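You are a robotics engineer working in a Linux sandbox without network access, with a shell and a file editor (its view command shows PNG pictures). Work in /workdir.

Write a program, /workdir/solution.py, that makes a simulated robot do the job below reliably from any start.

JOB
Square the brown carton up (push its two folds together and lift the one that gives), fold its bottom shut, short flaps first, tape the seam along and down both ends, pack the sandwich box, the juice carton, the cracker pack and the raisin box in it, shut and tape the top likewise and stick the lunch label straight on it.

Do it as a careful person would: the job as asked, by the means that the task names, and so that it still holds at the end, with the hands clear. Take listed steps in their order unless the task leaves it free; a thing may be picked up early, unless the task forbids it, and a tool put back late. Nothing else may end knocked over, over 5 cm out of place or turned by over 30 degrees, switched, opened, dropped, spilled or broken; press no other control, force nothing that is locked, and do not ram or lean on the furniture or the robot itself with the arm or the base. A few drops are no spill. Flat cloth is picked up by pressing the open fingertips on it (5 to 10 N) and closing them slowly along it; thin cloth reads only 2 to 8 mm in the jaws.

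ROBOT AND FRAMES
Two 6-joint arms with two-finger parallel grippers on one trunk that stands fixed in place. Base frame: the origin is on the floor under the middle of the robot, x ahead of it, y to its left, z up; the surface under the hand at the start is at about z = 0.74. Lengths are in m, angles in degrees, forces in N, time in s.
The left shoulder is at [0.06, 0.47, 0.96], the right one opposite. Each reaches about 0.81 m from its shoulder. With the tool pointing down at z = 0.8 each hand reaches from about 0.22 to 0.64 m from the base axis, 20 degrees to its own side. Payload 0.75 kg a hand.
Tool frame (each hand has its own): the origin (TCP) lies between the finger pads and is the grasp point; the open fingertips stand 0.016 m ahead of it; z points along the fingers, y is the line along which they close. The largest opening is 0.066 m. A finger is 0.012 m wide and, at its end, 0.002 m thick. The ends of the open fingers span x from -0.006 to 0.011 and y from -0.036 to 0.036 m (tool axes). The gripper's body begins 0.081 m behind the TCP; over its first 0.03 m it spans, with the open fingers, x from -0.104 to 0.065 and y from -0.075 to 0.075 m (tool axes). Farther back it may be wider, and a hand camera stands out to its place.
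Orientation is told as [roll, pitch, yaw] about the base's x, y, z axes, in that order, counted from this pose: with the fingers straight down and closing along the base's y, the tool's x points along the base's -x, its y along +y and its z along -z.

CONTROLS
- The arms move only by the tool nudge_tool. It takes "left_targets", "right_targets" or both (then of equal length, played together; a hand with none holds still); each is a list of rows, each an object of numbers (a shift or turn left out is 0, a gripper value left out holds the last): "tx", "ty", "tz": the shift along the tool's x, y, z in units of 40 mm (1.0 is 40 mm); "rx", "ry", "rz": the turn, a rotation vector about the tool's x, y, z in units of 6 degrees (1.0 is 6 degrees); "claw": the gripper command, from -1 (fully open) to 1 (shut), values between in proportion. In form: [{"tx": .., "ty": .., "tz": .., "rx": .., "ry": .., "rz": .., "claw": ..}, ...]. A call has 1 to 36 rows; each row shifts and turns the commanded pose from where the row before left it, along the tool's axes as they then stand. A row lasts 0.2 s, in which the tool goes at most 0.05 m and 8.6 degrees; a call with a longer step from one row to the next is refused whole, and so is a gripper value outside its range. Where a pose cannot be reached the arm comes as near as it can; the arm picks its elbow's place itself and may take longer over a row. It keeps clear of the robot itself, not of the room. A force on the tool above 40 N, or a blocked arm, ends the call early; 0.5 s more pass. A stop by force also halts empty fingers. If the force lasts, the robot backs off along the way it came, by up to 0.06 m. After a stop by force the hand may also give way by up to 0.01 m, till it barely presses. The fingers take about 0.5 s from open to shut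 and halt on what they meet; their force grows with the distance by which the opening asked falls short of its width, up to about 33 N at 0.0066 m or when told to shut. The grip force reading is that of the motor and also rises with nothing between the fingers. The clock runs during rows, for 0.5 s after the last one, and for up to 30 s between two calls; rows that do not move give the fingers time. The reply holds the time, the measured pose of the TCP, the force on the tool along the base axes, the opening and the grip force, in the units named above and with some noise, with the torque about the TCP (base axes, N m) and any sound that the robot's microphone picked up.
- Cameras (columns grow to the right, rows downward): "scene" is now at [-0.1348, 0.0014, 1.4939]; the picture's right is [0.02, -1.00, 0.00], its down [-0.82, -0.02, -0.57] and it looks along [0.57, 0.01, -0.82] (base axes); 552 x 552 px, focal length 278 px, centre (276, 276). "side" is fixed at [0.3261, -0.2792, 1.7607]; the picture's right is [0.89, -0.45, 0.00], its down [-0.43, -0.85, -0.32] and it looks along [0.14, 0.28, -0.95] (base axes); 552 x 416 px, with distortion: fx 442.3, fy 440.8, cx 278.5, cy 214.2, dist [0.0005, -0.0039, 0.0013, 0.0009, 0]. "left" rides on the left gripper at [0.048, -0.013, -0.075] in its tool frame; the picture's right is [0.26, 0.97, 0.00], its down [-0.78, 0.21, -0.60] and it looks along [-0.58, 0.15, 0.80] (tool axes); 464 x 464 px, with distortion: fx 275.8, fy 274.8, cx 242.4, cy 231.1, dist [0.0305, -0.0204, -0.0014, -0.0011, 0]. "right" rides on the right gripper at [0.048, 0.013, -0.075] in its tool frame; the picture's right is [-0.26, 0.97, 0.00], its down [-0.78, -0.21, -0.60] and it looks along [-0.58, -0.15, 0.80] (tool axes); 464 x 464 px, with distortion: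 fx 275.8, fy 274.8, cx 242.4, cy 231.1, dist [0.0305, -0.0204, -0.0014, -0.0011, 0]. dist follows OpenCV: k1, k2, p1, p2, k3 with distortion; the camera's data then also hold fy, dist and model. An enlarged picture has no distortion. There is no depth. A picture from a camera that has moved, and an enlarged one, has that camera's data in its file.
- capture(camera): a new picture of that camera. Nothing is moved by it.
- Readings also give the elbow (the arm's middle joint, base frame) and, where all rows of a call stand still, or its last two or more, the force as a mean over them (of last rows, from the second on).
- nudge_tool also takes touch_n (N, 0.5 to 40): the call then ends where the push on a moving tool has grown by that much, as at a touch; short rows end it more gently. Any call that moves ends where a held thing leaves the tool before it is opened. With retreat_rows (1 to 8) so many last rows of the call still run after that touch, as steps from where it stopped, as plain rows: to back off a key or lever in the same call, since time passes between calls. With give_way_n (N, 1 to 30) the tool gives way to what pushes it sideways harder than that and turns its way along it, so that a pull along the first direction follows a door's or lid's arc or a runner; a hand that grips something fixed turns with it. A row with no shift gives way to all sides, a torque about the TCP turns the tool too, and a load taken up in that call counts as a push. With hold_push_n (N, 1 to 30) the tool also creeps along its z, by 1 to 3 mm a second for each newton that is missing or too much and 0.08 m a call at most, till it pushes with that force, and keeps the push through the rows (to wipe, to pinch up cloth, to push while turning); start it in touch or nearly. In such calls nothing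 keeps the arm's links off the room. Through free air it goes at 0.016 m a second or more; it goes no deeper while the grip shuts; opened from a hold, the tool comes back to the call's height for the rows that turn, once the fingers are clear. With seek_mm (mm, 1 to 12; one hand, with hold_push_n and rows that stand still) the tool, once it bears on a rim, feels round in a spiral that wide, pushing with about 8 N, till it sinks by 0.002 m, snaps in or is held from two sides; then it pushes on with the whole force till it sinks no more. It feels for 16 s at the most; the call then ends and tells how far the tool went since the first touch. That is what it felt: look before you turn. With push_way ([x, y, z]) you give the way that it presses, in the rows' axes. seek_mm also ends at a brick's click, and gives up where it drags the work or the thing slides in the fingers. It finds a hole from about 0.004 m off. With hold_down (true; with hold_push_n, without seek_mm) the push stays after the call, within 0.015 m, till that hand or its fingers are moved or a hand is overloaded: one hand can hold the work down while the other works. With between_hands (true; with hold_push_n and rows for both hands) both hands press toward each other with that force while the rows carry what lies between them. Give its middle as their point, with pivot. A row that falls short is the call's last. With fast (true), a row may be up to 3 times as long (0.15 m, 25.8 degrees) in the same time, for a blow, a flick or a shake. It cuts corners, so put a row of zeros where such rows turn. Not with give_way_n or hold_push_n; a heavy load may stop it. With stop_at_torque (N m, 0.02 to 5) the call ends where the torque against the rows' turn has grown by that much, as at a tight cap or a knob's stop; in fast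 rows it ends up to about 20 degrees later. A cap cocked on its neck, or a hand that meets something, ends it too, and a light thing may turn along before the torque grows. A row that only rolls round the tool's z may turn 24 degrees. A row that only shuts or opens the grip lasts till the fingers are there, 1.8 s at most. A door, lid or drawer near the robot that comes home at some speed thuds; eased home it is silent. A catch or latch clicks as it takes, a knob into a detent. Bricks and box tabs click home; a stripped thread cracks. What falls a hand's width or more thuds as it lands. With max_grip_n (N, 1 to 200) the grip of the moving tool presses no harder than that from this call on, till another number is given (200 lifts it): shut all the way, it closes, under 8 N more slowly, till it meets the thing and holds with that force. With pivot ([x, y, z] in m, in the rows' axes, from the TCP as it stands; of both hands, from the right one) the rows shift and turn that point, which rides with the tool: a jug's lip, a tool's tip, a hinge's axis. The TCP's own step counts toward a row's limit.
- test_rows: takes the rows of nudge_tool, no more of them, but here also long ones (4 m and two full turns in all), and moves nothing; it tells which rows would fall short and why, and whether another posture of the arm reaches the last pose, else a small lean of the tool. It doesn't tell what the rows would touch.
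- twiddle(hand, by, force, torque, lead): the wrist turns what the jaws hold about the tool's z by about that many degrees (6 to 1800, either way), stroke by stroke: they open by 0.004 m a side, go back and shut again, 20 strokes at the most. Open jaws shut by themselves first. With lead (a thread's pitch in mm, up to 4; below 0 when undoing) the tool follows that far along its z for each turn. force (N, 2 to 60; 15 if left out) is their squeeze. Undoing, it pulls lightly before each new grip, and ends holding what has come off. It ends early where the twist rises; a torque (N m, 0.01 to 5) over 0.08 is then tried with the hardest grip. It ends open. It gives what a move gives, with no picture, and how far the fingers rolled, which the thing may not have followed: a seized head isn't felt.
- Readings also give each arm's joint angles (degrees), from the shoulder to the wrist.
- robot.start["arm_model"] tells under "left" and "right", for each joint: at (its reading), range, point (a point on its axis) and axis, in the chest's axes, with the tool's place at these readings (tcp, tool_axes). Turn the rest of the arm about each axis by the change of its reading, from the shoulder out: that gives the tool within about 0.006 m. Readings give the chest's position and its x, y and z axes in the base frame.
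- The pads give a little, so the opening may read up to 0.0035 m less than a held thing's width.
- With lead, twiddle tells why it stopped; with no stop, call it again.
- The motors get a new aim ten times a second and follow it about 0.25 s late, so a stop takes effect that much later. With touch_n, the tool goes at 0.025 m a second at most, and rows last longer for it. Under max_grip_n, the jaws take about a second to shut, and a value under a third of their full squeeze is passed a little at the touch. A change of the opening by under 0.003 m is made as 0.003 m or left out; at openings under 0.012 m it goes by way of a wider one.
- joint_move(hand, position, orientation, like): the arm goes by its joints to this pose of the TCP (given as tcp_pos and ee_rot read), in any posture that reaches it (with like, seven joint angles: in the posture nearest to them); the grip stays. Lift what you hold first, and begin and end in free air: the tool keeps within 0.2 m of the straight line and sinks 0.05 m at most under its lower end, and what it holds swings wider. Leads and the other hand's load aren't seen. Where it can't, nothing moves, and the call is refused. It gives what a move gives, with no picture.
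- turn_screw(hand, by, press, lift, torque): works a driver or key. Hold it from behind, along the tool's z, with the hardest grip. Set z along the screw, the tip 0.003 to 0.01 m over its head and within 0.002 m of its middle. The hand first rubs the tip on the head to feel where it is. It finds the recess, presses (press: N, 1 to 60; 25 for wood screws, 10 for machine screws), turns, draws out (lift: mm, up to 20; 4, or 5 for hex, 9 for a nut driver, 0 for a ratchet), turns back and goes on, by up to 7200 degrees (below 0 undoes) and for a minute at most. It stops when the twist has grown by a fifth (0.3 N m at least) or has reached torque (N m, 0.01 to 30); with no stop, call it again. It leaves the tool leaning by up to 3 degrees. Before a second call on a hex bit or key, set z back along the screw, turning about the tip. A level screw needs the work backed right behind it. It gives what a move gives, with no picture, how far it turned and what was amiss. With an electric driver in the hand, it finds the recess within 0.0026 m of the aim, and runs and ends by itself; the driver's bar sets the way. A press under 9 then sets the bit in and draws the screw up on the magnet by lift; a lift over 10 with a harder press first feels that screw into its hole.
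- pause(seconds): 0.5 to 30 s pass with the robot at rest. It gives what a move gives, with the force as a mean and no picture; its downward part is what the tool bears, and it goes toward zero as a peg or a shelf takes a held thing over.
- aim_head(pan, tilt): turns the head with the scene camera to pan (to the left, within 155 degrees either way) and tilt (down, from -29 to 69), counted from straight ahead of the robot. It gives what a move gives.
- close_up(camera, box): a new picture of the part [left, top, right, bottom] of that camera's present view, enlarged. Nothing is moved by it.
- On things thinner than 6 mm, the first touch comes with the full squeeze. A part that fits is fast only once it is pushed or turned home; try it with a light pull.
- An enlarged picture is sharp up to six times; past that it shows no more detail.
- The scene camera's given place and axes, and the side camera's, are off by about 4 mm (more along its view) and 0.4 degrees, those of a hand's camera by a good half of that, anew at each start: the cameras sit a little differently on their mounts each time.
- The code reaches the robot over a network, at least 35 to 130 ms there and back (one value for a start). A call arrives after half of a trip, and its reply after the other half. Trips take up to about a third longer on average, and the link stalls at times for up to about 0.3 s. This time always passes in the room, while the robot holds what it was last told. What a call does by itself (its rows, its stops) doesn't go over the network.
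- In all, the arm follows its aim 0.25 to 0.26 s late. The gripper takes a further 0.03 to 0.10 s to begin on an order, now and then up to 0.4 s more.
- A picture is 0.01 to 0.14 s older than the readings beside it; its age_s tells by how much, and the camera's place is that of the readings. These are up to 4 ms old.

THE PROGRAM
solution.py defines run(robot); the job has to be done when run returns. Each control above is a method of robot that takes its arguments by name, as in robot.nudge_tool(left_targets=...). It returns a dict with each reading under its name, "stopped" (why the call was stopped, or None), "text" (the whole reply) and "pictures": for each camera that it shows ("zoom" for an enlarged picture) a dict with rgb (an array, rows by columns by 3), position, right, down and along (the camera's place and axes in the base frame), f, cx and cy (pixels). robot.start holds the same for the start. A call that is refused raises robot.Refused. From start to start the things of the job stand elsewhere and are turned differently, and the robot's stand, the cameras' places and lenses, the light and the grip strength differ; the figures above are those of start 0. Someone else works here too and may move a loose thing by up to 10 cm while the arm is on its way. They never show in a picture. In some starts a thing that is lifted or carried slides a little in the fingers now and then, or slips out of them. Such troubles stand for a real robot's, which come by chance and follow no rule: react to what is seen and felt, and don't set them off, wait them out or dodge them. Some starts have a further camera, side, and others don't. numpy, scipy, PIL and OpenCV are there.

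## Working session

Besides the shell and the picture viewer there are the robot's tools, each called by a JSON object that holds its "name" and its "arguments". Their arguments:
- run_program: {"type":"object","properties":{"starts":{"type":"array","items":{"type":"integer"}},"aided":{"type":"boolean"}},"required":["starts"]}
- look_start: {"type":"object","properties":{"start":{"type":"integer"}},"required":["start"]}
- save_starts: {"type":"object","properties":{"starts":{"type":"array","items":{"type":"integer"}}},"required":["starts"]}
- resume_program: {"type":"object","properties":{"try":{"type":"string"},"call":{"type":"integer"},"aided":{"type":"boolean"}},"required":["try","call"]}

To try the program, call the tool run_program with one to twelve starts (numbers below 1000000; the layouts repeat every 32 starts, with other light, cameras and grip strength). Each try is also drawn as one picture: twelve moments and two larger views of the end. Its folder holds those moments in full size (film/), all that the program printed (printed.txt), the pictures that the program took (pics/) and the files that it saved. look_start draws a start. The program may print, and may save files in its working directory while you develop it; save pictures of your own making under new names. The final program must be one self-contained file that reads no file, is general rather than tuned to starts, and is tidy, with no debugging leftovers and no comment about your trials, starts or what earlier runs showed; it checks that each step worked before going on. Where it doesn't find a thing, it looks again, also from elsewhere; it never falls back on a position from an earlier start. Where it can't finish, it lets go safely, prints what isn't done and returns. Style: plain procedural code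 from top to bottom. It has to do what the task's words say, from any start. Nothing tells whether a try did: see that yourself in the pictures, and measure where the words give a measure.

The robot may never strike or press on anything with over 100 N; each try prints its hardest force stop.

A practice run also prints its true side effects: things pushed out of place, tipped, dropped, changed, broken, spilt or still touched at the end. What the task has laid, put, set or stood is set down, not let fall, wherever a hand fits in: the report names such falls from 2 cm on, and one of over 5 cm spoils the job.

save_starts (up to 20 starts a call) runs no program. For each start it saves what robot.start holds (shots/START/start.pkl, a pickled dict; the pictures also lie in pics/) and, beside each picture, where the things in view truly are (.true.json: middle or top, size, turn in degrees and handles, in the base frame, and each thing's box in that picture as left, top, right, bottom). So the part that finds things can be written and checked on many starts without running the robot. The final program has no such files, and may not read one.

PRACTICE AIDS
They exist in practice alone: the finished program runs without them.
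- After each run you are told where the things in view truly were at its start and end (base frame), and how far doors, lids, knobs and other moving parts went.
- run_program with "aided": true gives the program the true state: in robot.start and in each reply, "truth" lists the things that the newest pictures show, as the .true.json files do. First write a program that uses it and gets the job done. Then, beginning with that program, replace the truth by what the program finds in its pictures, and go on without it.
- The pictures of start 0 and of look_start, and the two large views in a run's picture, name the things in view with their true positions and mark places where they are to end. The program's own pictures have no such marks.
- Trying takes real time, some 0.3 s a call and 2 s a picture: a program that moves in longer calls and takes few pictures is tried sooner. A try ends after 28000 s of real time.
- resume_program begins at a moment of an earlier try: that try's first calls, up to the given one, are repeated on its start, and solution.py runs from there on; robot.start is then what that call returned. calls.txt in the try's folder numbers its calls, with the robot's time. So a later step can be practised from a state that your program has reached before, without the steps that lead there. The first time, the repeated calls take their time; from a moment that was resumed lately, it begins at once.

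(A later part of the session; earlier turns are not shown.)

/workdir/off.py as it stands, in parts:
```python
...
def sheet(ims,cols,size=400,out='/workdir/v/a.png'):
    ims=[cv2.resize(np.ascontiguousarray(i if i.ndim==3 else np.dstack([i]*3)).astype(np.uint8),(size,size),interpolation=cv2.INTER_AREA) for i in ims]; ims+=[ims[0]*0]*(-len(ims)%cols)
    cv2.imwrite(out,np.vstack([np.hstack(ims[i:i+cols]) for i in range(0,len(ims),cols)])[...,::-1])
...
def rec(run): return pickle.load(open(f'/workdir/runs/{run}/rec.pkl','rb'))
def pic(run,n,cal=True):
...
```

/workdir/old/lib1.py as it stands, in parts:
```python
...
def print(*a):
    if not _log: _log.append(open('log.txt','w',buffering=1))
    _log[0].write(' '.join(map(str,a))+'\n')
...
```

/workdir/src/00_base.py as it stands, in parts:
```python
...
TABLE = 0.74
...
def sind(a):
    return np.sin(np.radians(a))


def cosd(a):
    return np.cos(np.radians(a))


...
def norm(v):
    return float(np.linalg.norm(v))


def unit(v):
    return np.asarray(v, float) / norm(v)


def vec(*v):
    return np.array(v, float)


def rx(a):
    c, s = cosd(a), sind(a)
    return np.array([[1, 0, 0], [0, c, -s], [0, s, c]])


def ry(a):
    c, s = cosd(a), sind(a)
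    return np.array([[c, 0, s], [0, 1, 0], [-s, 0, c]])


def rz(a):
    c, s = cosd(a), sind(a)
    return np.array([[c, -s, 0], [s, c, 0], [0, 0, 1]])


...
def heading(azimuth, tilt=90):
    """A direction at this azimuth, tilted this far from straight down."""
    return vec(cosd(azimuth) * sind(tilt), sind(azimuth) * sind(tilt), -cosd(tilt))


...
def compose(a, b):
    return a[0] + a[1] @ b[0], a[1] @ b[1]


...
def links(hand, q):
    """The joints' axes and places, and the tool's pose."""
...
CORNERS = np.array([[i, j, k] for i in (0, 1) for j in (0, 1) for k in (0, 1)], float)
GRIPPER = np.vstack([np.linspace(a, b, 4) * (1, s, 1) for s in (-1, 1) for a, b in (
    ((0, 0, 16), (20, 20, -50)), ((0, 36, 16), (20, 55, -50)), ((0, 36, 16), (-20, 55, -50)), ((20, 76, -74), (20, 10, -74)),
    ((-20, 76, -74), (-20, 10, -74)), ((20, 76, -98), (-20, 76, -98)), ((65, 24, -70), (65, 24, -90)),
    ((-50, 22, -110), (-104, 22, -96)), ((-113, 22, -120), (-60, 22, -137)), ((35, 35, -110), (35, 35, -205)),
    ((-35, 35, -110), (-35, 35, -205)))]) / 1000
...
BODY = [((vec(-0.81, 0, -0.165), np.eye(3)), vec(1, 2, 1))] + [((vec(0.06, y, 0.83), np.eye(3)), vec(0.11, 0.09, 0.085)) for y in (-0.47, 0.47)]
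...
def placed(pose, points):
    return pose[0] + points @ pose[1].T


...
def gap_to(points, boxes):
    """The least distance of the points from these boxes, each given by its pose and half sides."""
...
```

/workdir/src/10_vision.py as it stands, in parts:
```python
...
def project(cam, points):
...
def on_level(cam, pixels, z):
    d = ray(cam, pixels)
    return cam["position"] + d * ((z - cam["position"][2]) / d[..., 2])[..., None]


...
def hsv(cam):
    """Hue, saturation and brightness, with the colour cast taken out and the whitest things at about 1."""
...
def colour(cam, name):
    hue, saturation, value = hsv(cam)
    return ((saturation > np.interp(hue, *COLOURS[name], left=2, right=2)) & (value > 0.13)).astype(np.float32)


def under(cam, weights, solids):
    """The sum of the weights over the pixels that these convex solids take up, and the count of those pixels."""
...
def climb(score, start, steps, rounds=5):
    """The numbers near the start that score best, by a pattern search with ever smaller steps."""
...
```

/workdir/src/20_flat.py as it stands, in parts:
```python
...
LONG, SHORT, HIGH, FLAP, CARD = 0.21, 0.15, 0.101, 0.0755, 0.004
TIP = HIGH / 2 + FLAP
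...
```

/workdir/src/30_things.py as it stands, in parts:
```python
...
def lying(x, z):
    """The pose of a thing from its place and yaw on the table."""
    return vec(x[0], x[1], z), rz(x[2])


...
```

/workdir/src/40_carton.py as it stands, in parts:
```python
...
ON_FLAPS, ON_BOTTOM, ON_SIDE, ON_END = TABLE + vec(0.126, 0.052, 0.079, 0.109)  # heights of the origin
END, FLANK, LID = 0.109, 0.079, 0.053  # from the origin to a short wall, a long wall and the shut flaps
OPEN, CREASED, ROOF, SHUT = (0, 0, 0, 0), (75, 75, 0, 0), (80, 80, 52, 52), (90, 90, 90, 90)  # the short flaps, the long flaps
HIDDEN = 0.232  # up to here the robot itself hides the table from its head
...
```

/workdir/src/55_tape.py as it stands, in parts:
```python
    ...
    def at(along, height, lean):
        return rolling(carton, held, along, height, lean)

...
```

View /workdir/v/a.png

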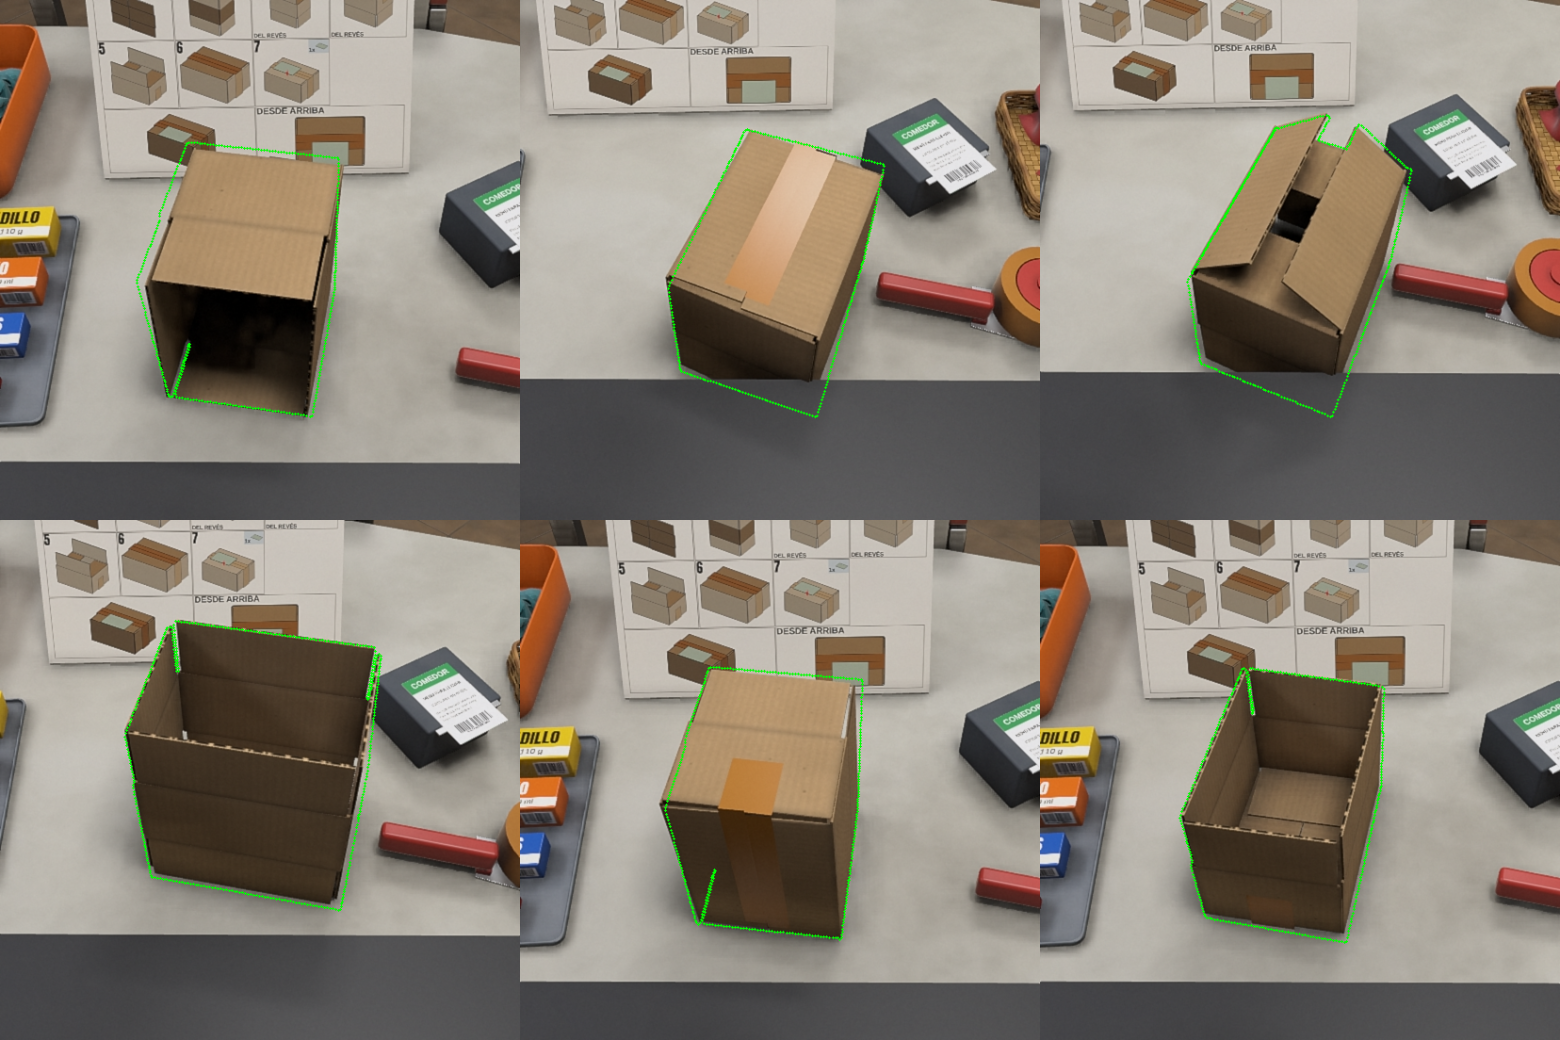

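```bash
cd /workdir && cat > t1.py <<'E'
exec(open('off.py').read())
R='059_start4'
for n in (116,242,290):
    c=pic(R,n)
    for k,t in c['T'].items():
        if 'wall' in k or 'flap' in k or 'carton' in k or 'tape' in k: print(n,k,{a:b for a,b in t.items() if a not in('name','box')})
print(c['position'],c['f'],rec(R)[2])
E
python3 t1.py | cut -c1-260
```

```text
116 brown carton {'centre': [0.277, 0.007, 0.866], 'size': [0.21, 0.101, 0.004], 'yaw': -101.0, 'tilt': 90, 'foot_top_z': [0.816, 0.917]}
116 juice carton {'centre': [0.435, 0.382, 0.763], 'size': [0.118, 0.047, 0.038], 'yaw': -86.0, 'tilt': 0, 'foot_top_z': [0.744, 0.782]}
116 red tape gun {'centre': [0.314, -0.306, 0.769], 'size': [0.307, 0.125, 0.058], 'yaw': -103.0, 'tilt': 0, 'foot_top_z': [0.74, 0.798], 'handles': [[0.317, -0.211, 0.769]]}
116 right bottom flap {'centre': [0.332, -0.115, 0.951], 'handles': [[0.308, -0.109, 0.981]], 'moves': 'turns', 'axis': [-0.98, 0.21, 0.0], 'pivot': [0.332, -0.115, 0.913], 'now': 0.0, 'shut_open': [90.0, 0.0]}
116 right wall {'centre': [0.332, -0.115, 0.866], 'moves': 'turns', 'axis': [0.0, 0.0, 1.0], 'pivot': [0.259, -0.097, 0.866], 'now': 88.5, 'shut_open': [90.0, 0.0]}
116 left bottom flap {'centre': [0.373, 0.095, 0.951], 'handles': [[0.396, 0.09, 0.981]], 'moves': 'turns', 'axis': [0.98, -0.21, 0.0], 'pivot': [0.373, 0.095, 0.913], 'now': -0.0, 'shut_open': [90.0, 0.0]}
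116 left wall {'centre': [0.373, 0.095, 0.866], 'moves': 'turns', 'axis': [0.0, 0.0, 1.0], 'pivot': [0.446, 0.077, 0.866], 'now': 88.5, 'shut_open': [90.0, 0.0]}
116 right top flap {'centre': [0.332, -0.115, 0.782], 'handles': [[0.332, -0.115, 0.752]], 'moves': 'turns', 'axis': [0.98, -0.21, 0.0], 'pivot': [0.332, -0.115, 0.82], 'now': -0.0, 'shut_open': [90.0, 0.0]}
116 front bottom flap {'centre': [0.277, 0.007, 0.955], 'handles': [[0.284, 0.04, 0.985]], 'moves': 'turns', 'axis': [0.19, 0.98, 0.0], 'pivot': [0.277, 0.007, 0.917], 'now': 0.1, 'shut_open': [90.0, 0.0]}
242 brown carton {'centre': [0.273, -0.109, 0.866], 'size': [0.21, 0.101, 0.004], 'yaw': -23.0, 'tilt': 90, 'foot_top_z': [0.816, 0.917]}
242 juice carton {'centre': [0.435, 0.382, 0.763], 'size': [0.118, 0.047, 0.038], 'yaw': -86.0, 'tilt': 0, 'foot_top_z': [0.744, 0.782]}
242 red tape gun {'centre': [0.309, -0.313, 0.769], 'size': [0.307, 0.125, 0.058], 'yaw': -103.0, 'tilt': 0, 'foot_top_z': [0.74, 0.798], 'handles': [[0.313, -0.218, 0.769]]}
242 front bottom flap {'centre': [0.288, -0.073, 0.917], 'handles': [[0.268, -0.033, 0.917]], 'moves': 'turns', 'axis': [-0.92, 0.38, 0.0], 'pivot': [0.273, -0.109, 0.917], 'now': 90.1, 'shut_open': [90.0, 0.0]}
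242 front top flap {'centre': [0.273, -0.108, 0.778], 'handles': [[0.274, -0.108, 0.748]], 'moves': 'turns', 'axis': [0.92, -0.38, 0.0], 'pivot': [0.273, -0.109, 0.816], 'now': 0.4, 'shut_open': [90.0, 0.0]}
242 right bottom flap {'centre': [0.37, -0.064, 0.913], 'handles': [[0.333, -0.073, 0.913]], 'moves': 'turns', 'axis': [-0.43, -0.91, 0.0], 'pivot': [0.404, -0.08, 0.913], 'now': 90.0, 'shut_open': [90.0, 0.0]}
242 left bottom flap {'centre': [0.242, -0.014, 0.913], 'handles': [[0.279, -0.005, 0.913]], 'moves': 'turns', 'axis': [0.43, 0.91, 0.0], 'pivot': [0.207, 0.002, 0.913], 'now': 90.0, 'shut_open': [90.0, 0.0]}
242 right wall {'centre': [0.404, -0.08, 0.866], 'moves': 'turns', 'axis': [0.0, 0.0, 1.0], 'pivot': [0.371, -0.147, 0.866], 'now': 87.4, 'shut_open': [90.0, 0.0]}
290 brown carton {'centre': [0.38, -0.011, 0.792], 'size': [0.21, 0.101, 0.004], 'yaw': 169.0, 'tilt': 90, 'foot_top_z': [0.742, 0.843]}
290 juice carton {'centre': [0.435, 0.382, 0.763], 'size': [0.118, 0.047, 0.038], 'yaw': -86.0, 'tilt': 0, 'foot_top_z': [0.744, 0.782]}
290 red tape gun {'centre': [0.309, -0.313, 0.769], 'size': [0.307, 0.125, 0.058], 'yaw': -103.0, 'tilt': 0, 'foot_top_z': [0.74, 0.798], 'handles': [[0.313, -0.218, 0.769]]}
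290 right top flap {'centre': [0.287, 0.086, 0.877], 'handles': [[0.287, 0.086, 0.907]], 'moves': 'turns', 'axis': [0.15, 0.99, 0.0], 'pivot': [0.287, 0.086, 0.839], 'now': 0.1, 'shut_open': [90.0, 0.0]}
290 back top flap {'centre': [0.404, 0.14, 0.881], 'handles': [[0.403, 0.139, 0.911]], 'moves': 'turns', 'axis': [0.98, -0.2, 0.0], 'pivot': [0.404, 0.141, 0.843], 'now': 1.5, 'shut_open': [90.0, 0.0]}
290 right wall {'centre': [0.287, 0.086, 0.792], 'moves': 'turns', 'axis': [0.0, 0.0, -1.0], 'pivot': [0.277, 0.011, 0.792], 'now': 87.4, 'shut_open': [90.0, 0.0]}
290 back wall {'centre': [0.404, 0.141, 0.792], 'moves': 'turns', 'axis': [0.0, 0.0, -1.0], 'pivot': [0.3, 0.159, 0.792], 'now': 92.6, 'shut_open': [90.0, 0.0]}
[-0.1302 -0.0006  1.5053] 831.9 (array([ 0.0006, -0.0018, -0.004 ,  0.5824,  0.0722, -0.0243]), {'left': array([ 0.5931,  0.6086, -0.3878, -2.2678, -0.8796, -2.2996]), 'right': array([-0.5389,  0.1961, -0.0152,  0.1628,  0.2552, -3.9181])}, {'left': array([ 0.
```

```bash
cd /workdir && cat > t1.py <<'E'
exec(open('off.py').read())
R='059_start4'
def wire(c,boxes,K=3):
    im=cv2.resize((255*(c['rgb']/255.)**0.6).astype(np.uint8),None,fx=K,fy=K,interpolation=cv2.INTER_CUBIC)
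    for b in boxes:
        P=project(c,b)*K
        for p in P: cv2.circle(im,(int(p[0]),int(p[1])),2,(0,255,0),-1)
    return im
out=[]
for n in (116,290):
    c=pic(R,n); T=c['T']
    f=T['brown carton']; r=T['right wall']
    u=heading(f['yaw']); fc=vec(*f['centre']); rc=vec(*r['centre'])
    piv=vec(*r['pivot']); w=unit(rc-piv)
    print(n,'pivot-front',(piv-fc)@u,(piv-fc)@unit(np.cross(u,Z)),'rc-pivot',norm(rc-piv), 'axis',r['axis'])
    m=rc-0.107*u
    pts=[m+a*u*END+b*w*FLANK+z*Z for a in(-1,1) for b in(-1,1) for z in (-TIP if n==116 else -LID,-HIGH/2,HIGH/2,TIP)]
    im=wire(c,[np.array(pts)]); P=project(c,m)*3
    out.append(im[int(P[1])-520:int(P[1])+480,int(P[0])-470:int(P[0])+470])
cv2.imwrite('v/a.png',np.hstack(out)[...,::-1])
E
python3 t1.py | cut -c1-260
```

```text
116 pivot-front 0.10552378899533488 -0.0021748462171026946 rc-pivot 0.07518643494673757 axis [0.0, 0.0, 1.0]
290 pivot-front 0.10530539779339336 0.0019424715120644768 rc-pivot 0.07566372975210776 axis [0.0, 0.0, -1.0]
```

View /workdir/v/a.png

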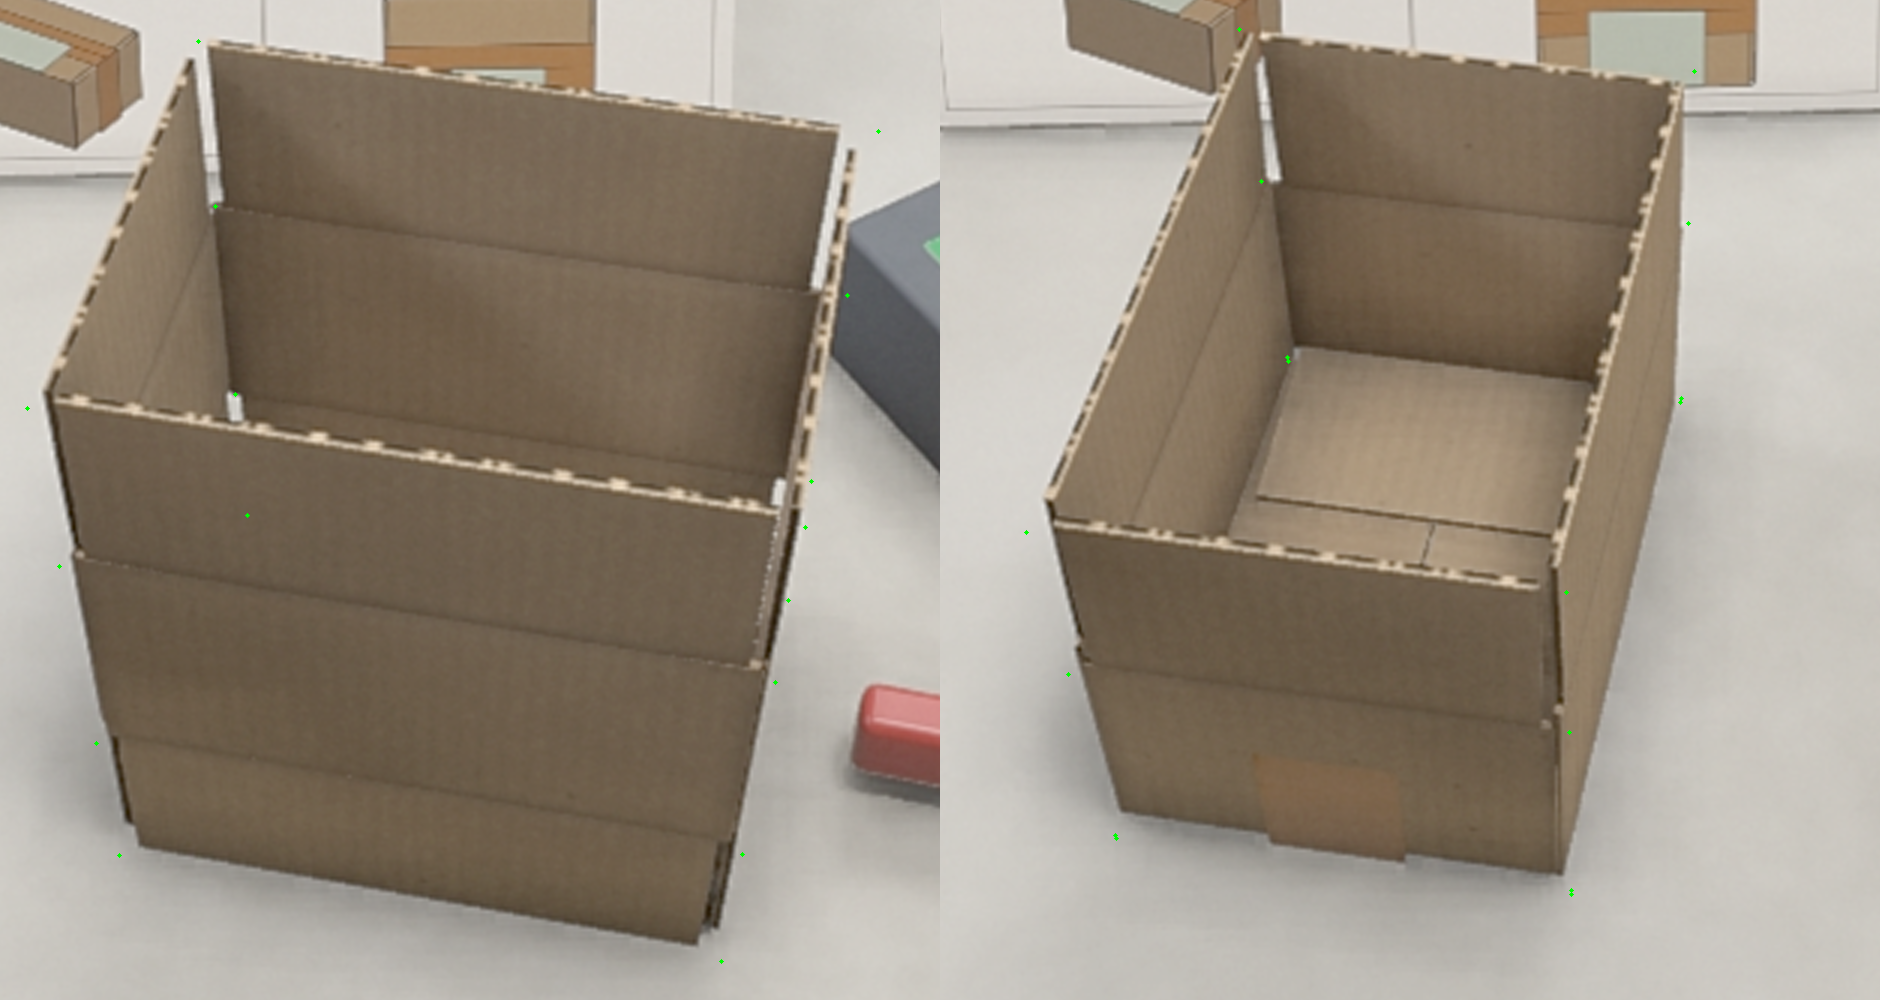

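```bash
cd /workdir && cp -r src old/src_ctx5 && cat > nv.py <<'E'
EDGES = np.array([(0, 4), (1, 5), (2, 6), (3, 7), (0, 1), (2, 3), (4, 5), (6, 7)])  # the long edges of a plate


def carton_plates(skew, upper, lower):
    """The walls and flaps in the carton's axes, for the skew of its short walls and the angles of its flaps."""
    slant, plates = vec(sind(skew), cosd(skew), 0), []
    for k, s in enumerate((-1, 1, -1, 1)):
        along, length, rim, middle = (slant, SHORT, SHORT_RIM, s * LONG / 2 * X) if k < 2 else (-X, LONG, LONG_RIM, s * SHORT / 2 * slant)
        out = s * vec(along[1], -along[0], 0)
        hinge = middle + CARD / 2 * out
        plates.append((hinge, length * along, CARD * out, 2 * rim * Z))
        for up, angle in ((Z, upper[k]), (-Z, lower[k])):
            way, face = cosd(angle) * up - sind(angle) * out, sind(angle) * up + cosd(angle) * out
            plates.append((hinge + rim * up + FLAP / 2 * way, (length - 0.006) * along, CARD * face, FLAP * way))
    plates = np.array(plates)
    return plates[:, :1] + (CORNERS - 0.5) @ plates[:, 1:]


def line_fields(cam):
    """The picture's edges as doubled directions, spread ever less widely."""
    if "lines" not in cam:
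        f = np.log(cv2.GaussianBlur(cam["rgb"].astype(np.float32).mean(2), (0, 0), 0.9) + 25)
        gx, gy = (cv2.Sobel(f, -1, *order) * 1000 for order in ((1, 0), (0, 1)))
        lines = (cv2.Canny(gx.astype(np.int16), gy.astype(np.int16), LO, HI, L2gradient=True) > 0) * np.exp(2j * np.arctan2(gy, gx))
        cam["lines"] = [2.5 * s * cv2.GaussianBlur(np.dstack([lines.real, lines.imag]).astype(np.float32), (0, 0), s) for s in (5, 2.5, 1)]
    return cam["lines"]
LO, HI = 50, 90


def edge_points(plates):
    a, b = plates[:, EDGES[:, 0], None], plates[:, EDGES[:, 1], None]
    return a + (b - a) * np.linspace(0.05, 0.95, 10)[:, None]


def in_sight(cam, plates):
    """Which points on the plates' edges neither a plate nor the robot hides."""
    points = edge_points(plates)
    to_unit = np.linalg.inv(plates[:, [4, 2, 1]] - plates[:, :1])
    start = (points.reshape(-1, 3) - plates.mean(1)[:, None]) @ to_unit
    way = (cam["position"] - plates.mean(1))[:, None] @ to_unit - start + 1e-9
    half = np.sign(way) * (0.498, 0.45, 0.498)
    hidden = np.maximum(((-half - start) / way).max(2), 0) < ((half - start) / way).min(2)
    return ~hidden.any(0).reshape(points.shape[:3]) & (on_level(cam, project(cam, points), TABLE)[..., 0] > HIDDEN)


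def edge_match(cam, field, plates, shown):
    """The length in pixels of the edges in sight, and how much of that lies on edges of the picture."""
    pixels = project(cam, edge_points(plates)).astype(np.float32) - 0.5
    along = (pixels[:, :, 1] - pixels[:, :, 0]) @ (1, 1j) + 1e-9
    found = cv2.remap(field, pixels.reshape(-1, 10, 2), None, cv2.INTER_LINEAR).reshape(pixels.shape) @ (1, -1j)
    length = np.abs(along)[..., None] * shown
    return length.sum(), (length * np.clip(-(found * (along ** 2 / np.abs(along) ** 2)[..., None]).real, 0, 1)).sum()
E
cat > t1.py <<'E'
exec(open('off.py').read()); exec(open('nv.py').read())
SHORT_RIM,LONG_RIM=0.0465,0.0505
R='059_start4'; ims=[]
for n,P in ((116,lambda:placed(lying((.3525,-.010,-101),ON_FLAPS),carton_plates(-1.5,OPEN,OPEN))),(180,lambda:placed(lying((.305,-.04,-23),ON_FLAPS),carton_plates(-2.5,(89,89,52,52),OPEN))),(242,lambda:placed(lying((.305,-.039,-23),ON_FLAPS),carton_plates(-2.5,SHUT,OPEN)))):
    c=pic(R,n); t=time.time(); pl=P(); t1=time.time(); v=in_sight(c,pl); t2=time.time(); F=line_fields(c); t3=time.time()
    print([np.round(edge_match(c,f,pl,v)) for f in F],t1-t,t2-t1,t3-t2,(time.time()-t3)/3)
    im=c['rgb'].copy()
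    for p in project(c,edge_points(pl))[v]: cv2.circle(im,(int(p[0]),int(p[1])),1,(0,255,0),-1)
    ims+=[im,np.clip(np.linalg.norm(F[2],axis=2)*255,0,255)]
sheet(ims[::2]+ims[1::2],3,520)
E
python3 t1.py
```

```text
[array([5341., 4679.]), array([5341., 3803.]), array([5341., 1580.])] 0.00029778480529785156 0.00226593017578125 0.0327000617980957 0.000295559565226237
[array([3253., 2606.]), array([3253., 1899.]), array([3253.,  851.])] 0.00027251243591308594 0.0017523765563964844 0.03047466278076172 0.000249783198038737
[array([3215., 2257.]), array([3215., 1828.]), array([3215., 1000.])] 0.00028777122497558594 0.0017802715301513672 0.027693510055541992 0.00023714701334635416
```

View /workdir/v/a.png

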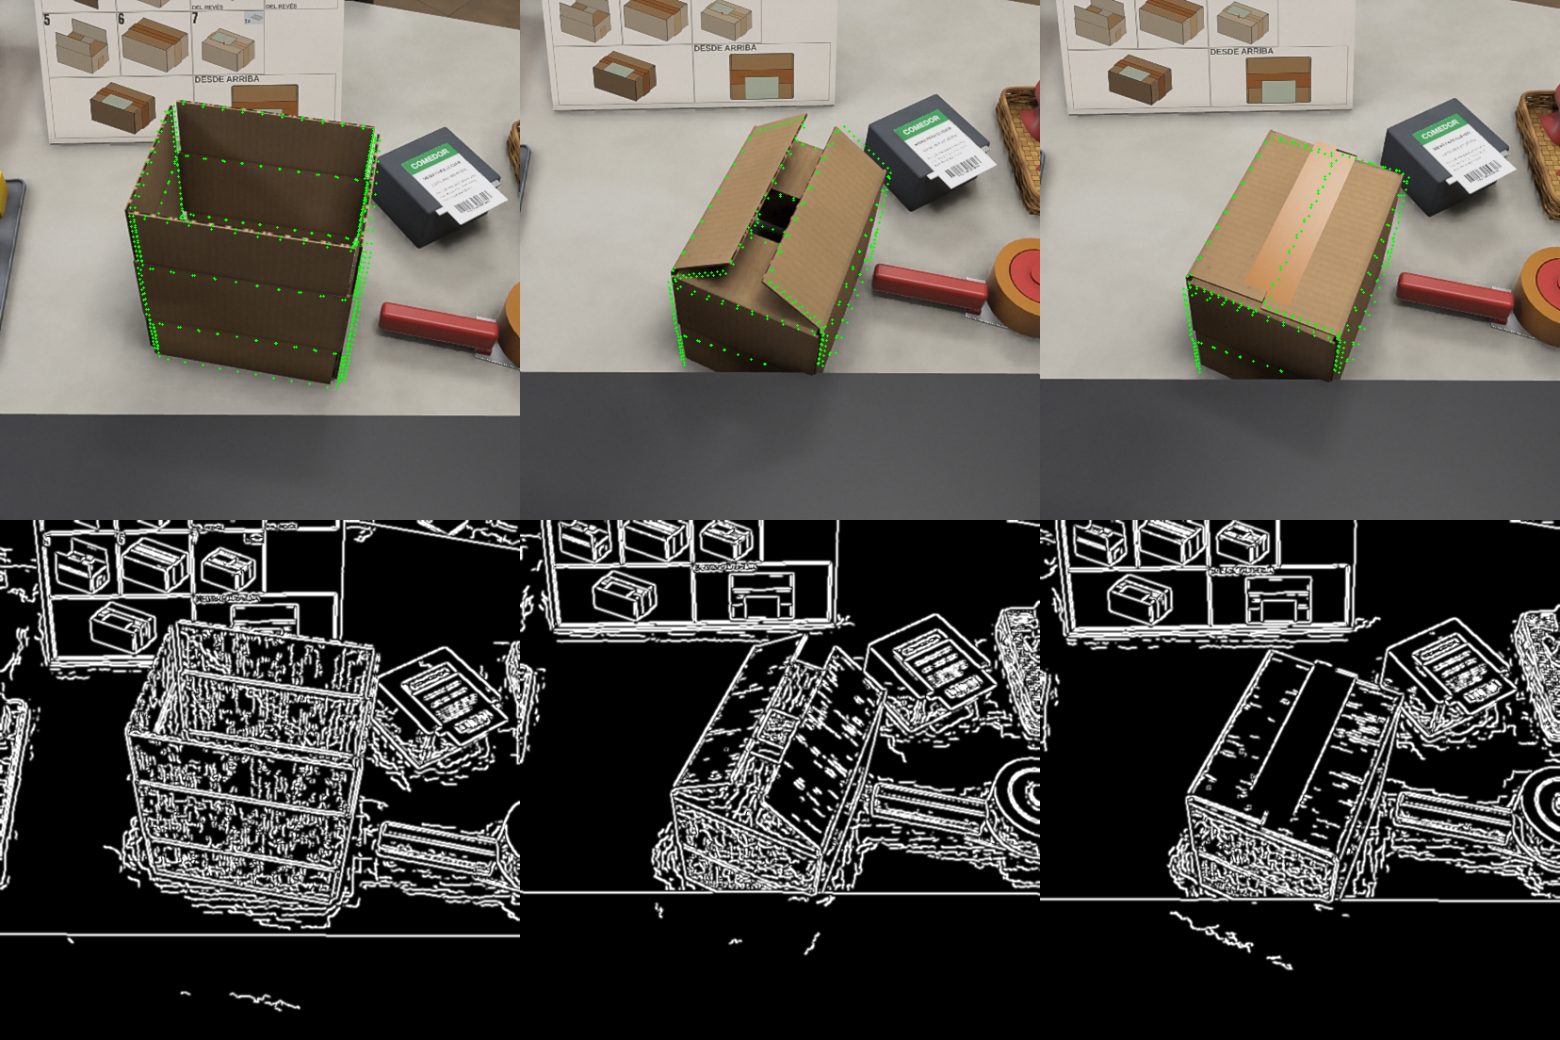

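```bash
cd /workdir && python3 - <<'E'
s=open('nv.py').read()
s=s.replace('''np.log(cv2.GaussianBlur(cam["rgb"].astype(np.float32).mean(2), (0, 0), 0.9) + 25)''','''np.sqrt(cv2.GaussianBlur(cam["rgb"].astype(np.float32).mean(2), (0, 0), 0.8) + 10)''').replace("* 1000 for order","* 100 for order").replace("LO, HI = 50, 90","LO, HI = 80, 130")
s+='''

def standing(level, lower):
    """The shape of the standing carton, for numbers that give its place, yaw and skew and the upper flaps' angles."""
    return lambda x: placed(lying(x, level), carton_plates(x[3], x[4:], lower))


def on_end(x):
    """The carton lying on a short wall, its open end toward the robot."""
    rest = compose((0 * Z, ry(-90)), (0 * Z, rz(x[3])))
    return placed(compose(lying(x, TABLE + LONG / 2 * cosd(x[3]) + CARD), rest), carton_plates(x[3], x[4:], SHUT))


def as_tube(x):
    """The carton lying on a long wall, its short walls skewed by the fourth number."""
    return placed((vec(x[0], x[1], TABLE + SHORT / 2 * cosd(x[3]) + CARD), rz(x[2]) @ rx(90)), carton_plates(x[3], OPEN, OPEN))


def fit_carton(cam, shape, start, free):
    """The numbers for which this shape best covers the card and lies on the edges seen, and the share of its edges that do."""
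    card, fields = colour(cam, "card"), line_fields(cam)
    in_view = on_level(cam, np.dstack(np.indices(card.shape)[::-1]), TABLE)[..., 0] > HIDDEN
    weights = card - (1 - card) * (hsv(cam)[2] > 0.3) * in_view
    steps = np.r_[0.008, 0.008, 4, free]

    def covered(x):
        return under(cam, weights, shape(x))[0] - np.abs(x - start)[3:].sum()

    def score(x, field, shown=None):
        length, found = edge_match(cam, field, shape(x), in_sight(cam, shape(x)) if shown is None else shown)
        return covered(x) + KE * (found - 0.4 * length)

    def refined(x):
        x = climb(covered, x, 1.5 * steps * (np.arange(len(x)) < 3), 2)[0]
        for field, size in zip(fields, (1, 0.5, 0.25)):
            for k in np.flatnonzero(steps >= 8 / size ** 0.5):
                x = max([x] + [np.r_[x[:k], angle, x[k + 1:]] for angle in range(0, 91, 9)], key=lambda x: score(x, field))
            shown = in_sight(cam, shape(x))
            x = climb(lambda x: score(x, field, shown), x, steps * size, 2)[0]
        length, found = edge_match(cam, fields[2], shape(x), in_sight(cam, shape(x)))
        return x, found / max(length, 1), score(x, fields[2])

    return refined(np.array(start, float))
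KE=2
'''
open('nv.py','w').write(s)
E
cat > t1.py <<'E'
exec(open('off.py').read()); exec(open('nv.py').read())
SHORT_RIM,LONG_RIM=0.0465,0.0505
R='059_start4'; ims=[]
FL=(2,12,12,12,12); NF=(2,2,2,2,2)
H={'flaps':lambda x,up:(standing(ON_FLAPS,OPEN),np.r_[x,0,up],FL),'taped':lambda x,up:(standing(ON_FLAPS,OPEN),np.r_[x,0,SHUT],(2,0,0,0,0)),'end':lambda x,up:(on_end,np.r_[x,0,OPEN],NF),
   'up':lambda x,up:(standing(ON_BOTTOM,SHUT),np.r_[x,0,OPEN],NF),'tube':lambda x,up:(as_tube,np.r_[x,0],(4,)),'open':lambda x,up:(standing(ON_FLAPS,OPEN),np.r_[x,0,OPEN],NF)}
for n,x,up,hs in ((92,(.384,-.024,-92),OPEN,('tube','open')),(116,(.36,-.01,-102),CREASED,('flaps','tube')),(126,(.36,-.01,-102),OPEN,('flaps',)),(180,(.31,-.035,-17),CREASED,('flaps',)),(242,(.31,-.035,-17),ROOF,('flaps','end')),(267,(.415,.06,-8),OPEN,('end','taped','up')),(290,(.415,.06,-8),OPEN,('up','end','taped'))):
    c=pic(R,n)
    for h in hs:
        shape,start,free=H[h](x,up); t=time.time(); r=fit_carton(c,shape,start,free); print(n,h,r[0].round(3),np.round(r[1:],2),round(time.time()-t,1))
        if h==hs[0]:
            im=c['rgb'].copy(); pl=shape(r[0])
            for p in project(c,edge_points(pl))[in_sight(c,pl)]: cv2.circle(im,(int(p[0]),int(p[1])),1,(0,255,0),-1)
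            ims.append(im[90:460,90:460])
ims.append(np.clip(np.linalg.norm(line_fields(pic(R,116))[2],axis=2)*255,0,255)[90:460,90:460])
sheet(ims,4,420)
E
python3 t1.py
```

```text
92 tube [  0.388  -0.021 -92.5    -1.   ] [    0.49 54870.09] 0.2
92 open [  0.342  -0.022 -92.5     1.25   12.75   14.75   -1.25    6.75 ] [    0.29 51349.15] 0.2
116 flaps [   0.357   -0.007 -101.5      1.       3.       0.      -1.5      1.5  ] [    0.62 62868.65] 0.5
116 tube [   0.403   -0.015 -102.      -3.   ] [    0.34 55941.22] 0.1
126 flaps [   0.361   -0.005 -102.       2.25    81.      82.5     -3.       4.5  ] [    0.58 60573.76] 0.5
180 flaps [  0.309  -0.038 -22.      3.25   87.     88.5    52.5    54.   ] [    0.55 40624.95] 0.4
242 flaps [  0.306  -0.036 -22.      6.75   73.5    91.5    75.     93.   ] [    0.37 40166.53] 0.5
242 end [  0.324  -0.047 -22.     -4.5     3.25   -9.25   -0.25    1.5  ] [    0.15 37853.4 ] 0.4
267 end [ 0.408  0.06  -8.    -3.25   1.25   3.25   2.5    0.5  ] [    0.5  35530.72] 0.3
267 taped [ 0.394  0.068 -7.5    1.    90.    90.    90.    90.   ] [    0.27 32998.11] 0.1
267 up [ 0.395  0.068 -7.5    2.25  -0.5    3.    -3.25   0.   ] [    0.26 33306.34] 0.2
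290 up [  0.397   0.067 -11.     -2.     -0.5     3.75    0.5     3.   ] [    0.57 46428.07] 0.3
290 end [  0.409   0.06  -11.     -2.75    2.75   12.5     2.25    2.   ] [    0.31 43305.53] 0.4
290 taped [  0.394   0.066 -10.     -0.25   90.     90.     90.     90.   ] [    0.32 43767.86] 0.1
```

View /workdir/v/a.png

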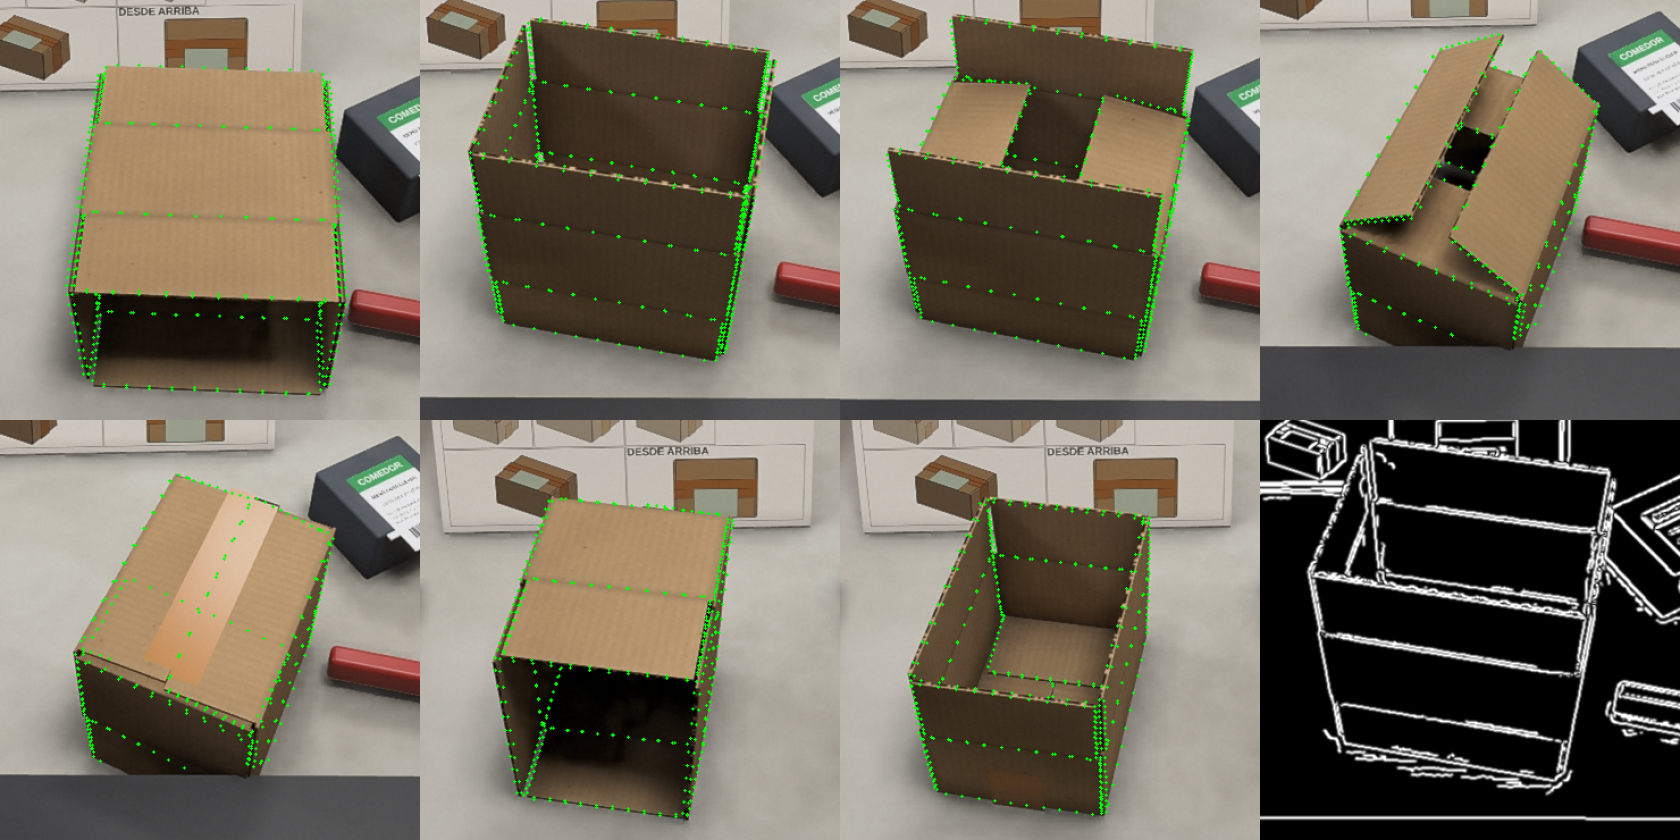

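```bash
cd /workdir && cat > t2.py <<'E'
exec(open('off.py').read())
r,_,_=rec('059_start4')
for n,sent,aim,rep in r:
    if n in(219,220,222):
        q=np.delete(rep['right_joint angles'],2); ax,at,pose=links('right',q); P=placed(pose,GRIPPER)
        print(n,q,'tcp',pose[0],'wrist',at[3],'elbow',at[2],'minx',P[P[:,0].argmin()],'minz',P[P[:,2].argmin()], gap_to(P,BODY)); print(pose[1])
E
python3 t2.py; python3 - <<'E'
import cv2
a=cv2.imread('/workdir/start0/pics/000_side.png'); import glob
f=sorted(glob.glob('/workdir/runs/059_start4/film/*')); print(f[:3],len(f))
E
```

```text
219 [ 86.7   8.4  76.6 -32.7  62.2  18.4] tcp [0.1845 0.031  1.1343] wrist [ 0.0831 -0.0691  1.2742] elbow [ 0.0659 -0.3674  1.2481] minx [ 0.0479 -0.0866  1.2438] minz [0.1617 0.0521 1.11  ] 0.27497902465560253
[[-0.0719 -0.8586  0.5076]
 [-0.786   0.3621  0.5011]
 [-0.614  -0.3629 -0.7009]]
220 [105.   22.3  72.7 -60.3  76.2  31.6] tcp [0.0915 0.0632 1.0889] wrist [-0.0611 -0.0181  1.1888] elbow [ 0.0163 -0.3068  1.215 ] minx [-0.0922  0.0203  1.1831] minz [0.0811 0.0803 1.055 ] 0.2200361517619256
[[ 0.1455 -0.6284  0.7642]
 [-0.8642  0.2953  0.4074]
 [-0.4816 -0.7197 -0.5001]]
222 [109.6  29.5  67.9 -65.6  81.9  32.6] tcp [0.057  0.075  1.0685] wrist [-0.1067 -0.0017  1.1531] elbow [-0.0069 -0.282   1.1918] minx [-0.1367  0.0365  1.1424] minz [-0.0407  0.0494  1.0306] 0.19564692670398798
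[[ 0.1929 -0.5386  0.8202]
 [-0.8831  0.2691  0.3845]
 [-0.4278 -0.7984 -0.4237]]
['/workdir/runs/059_start4/film/00_0s.png', '/workdir/runs/059_start4/film/01_27s.png', '/workdir/runs/059_start4/film/02_58s.png'] 12
```

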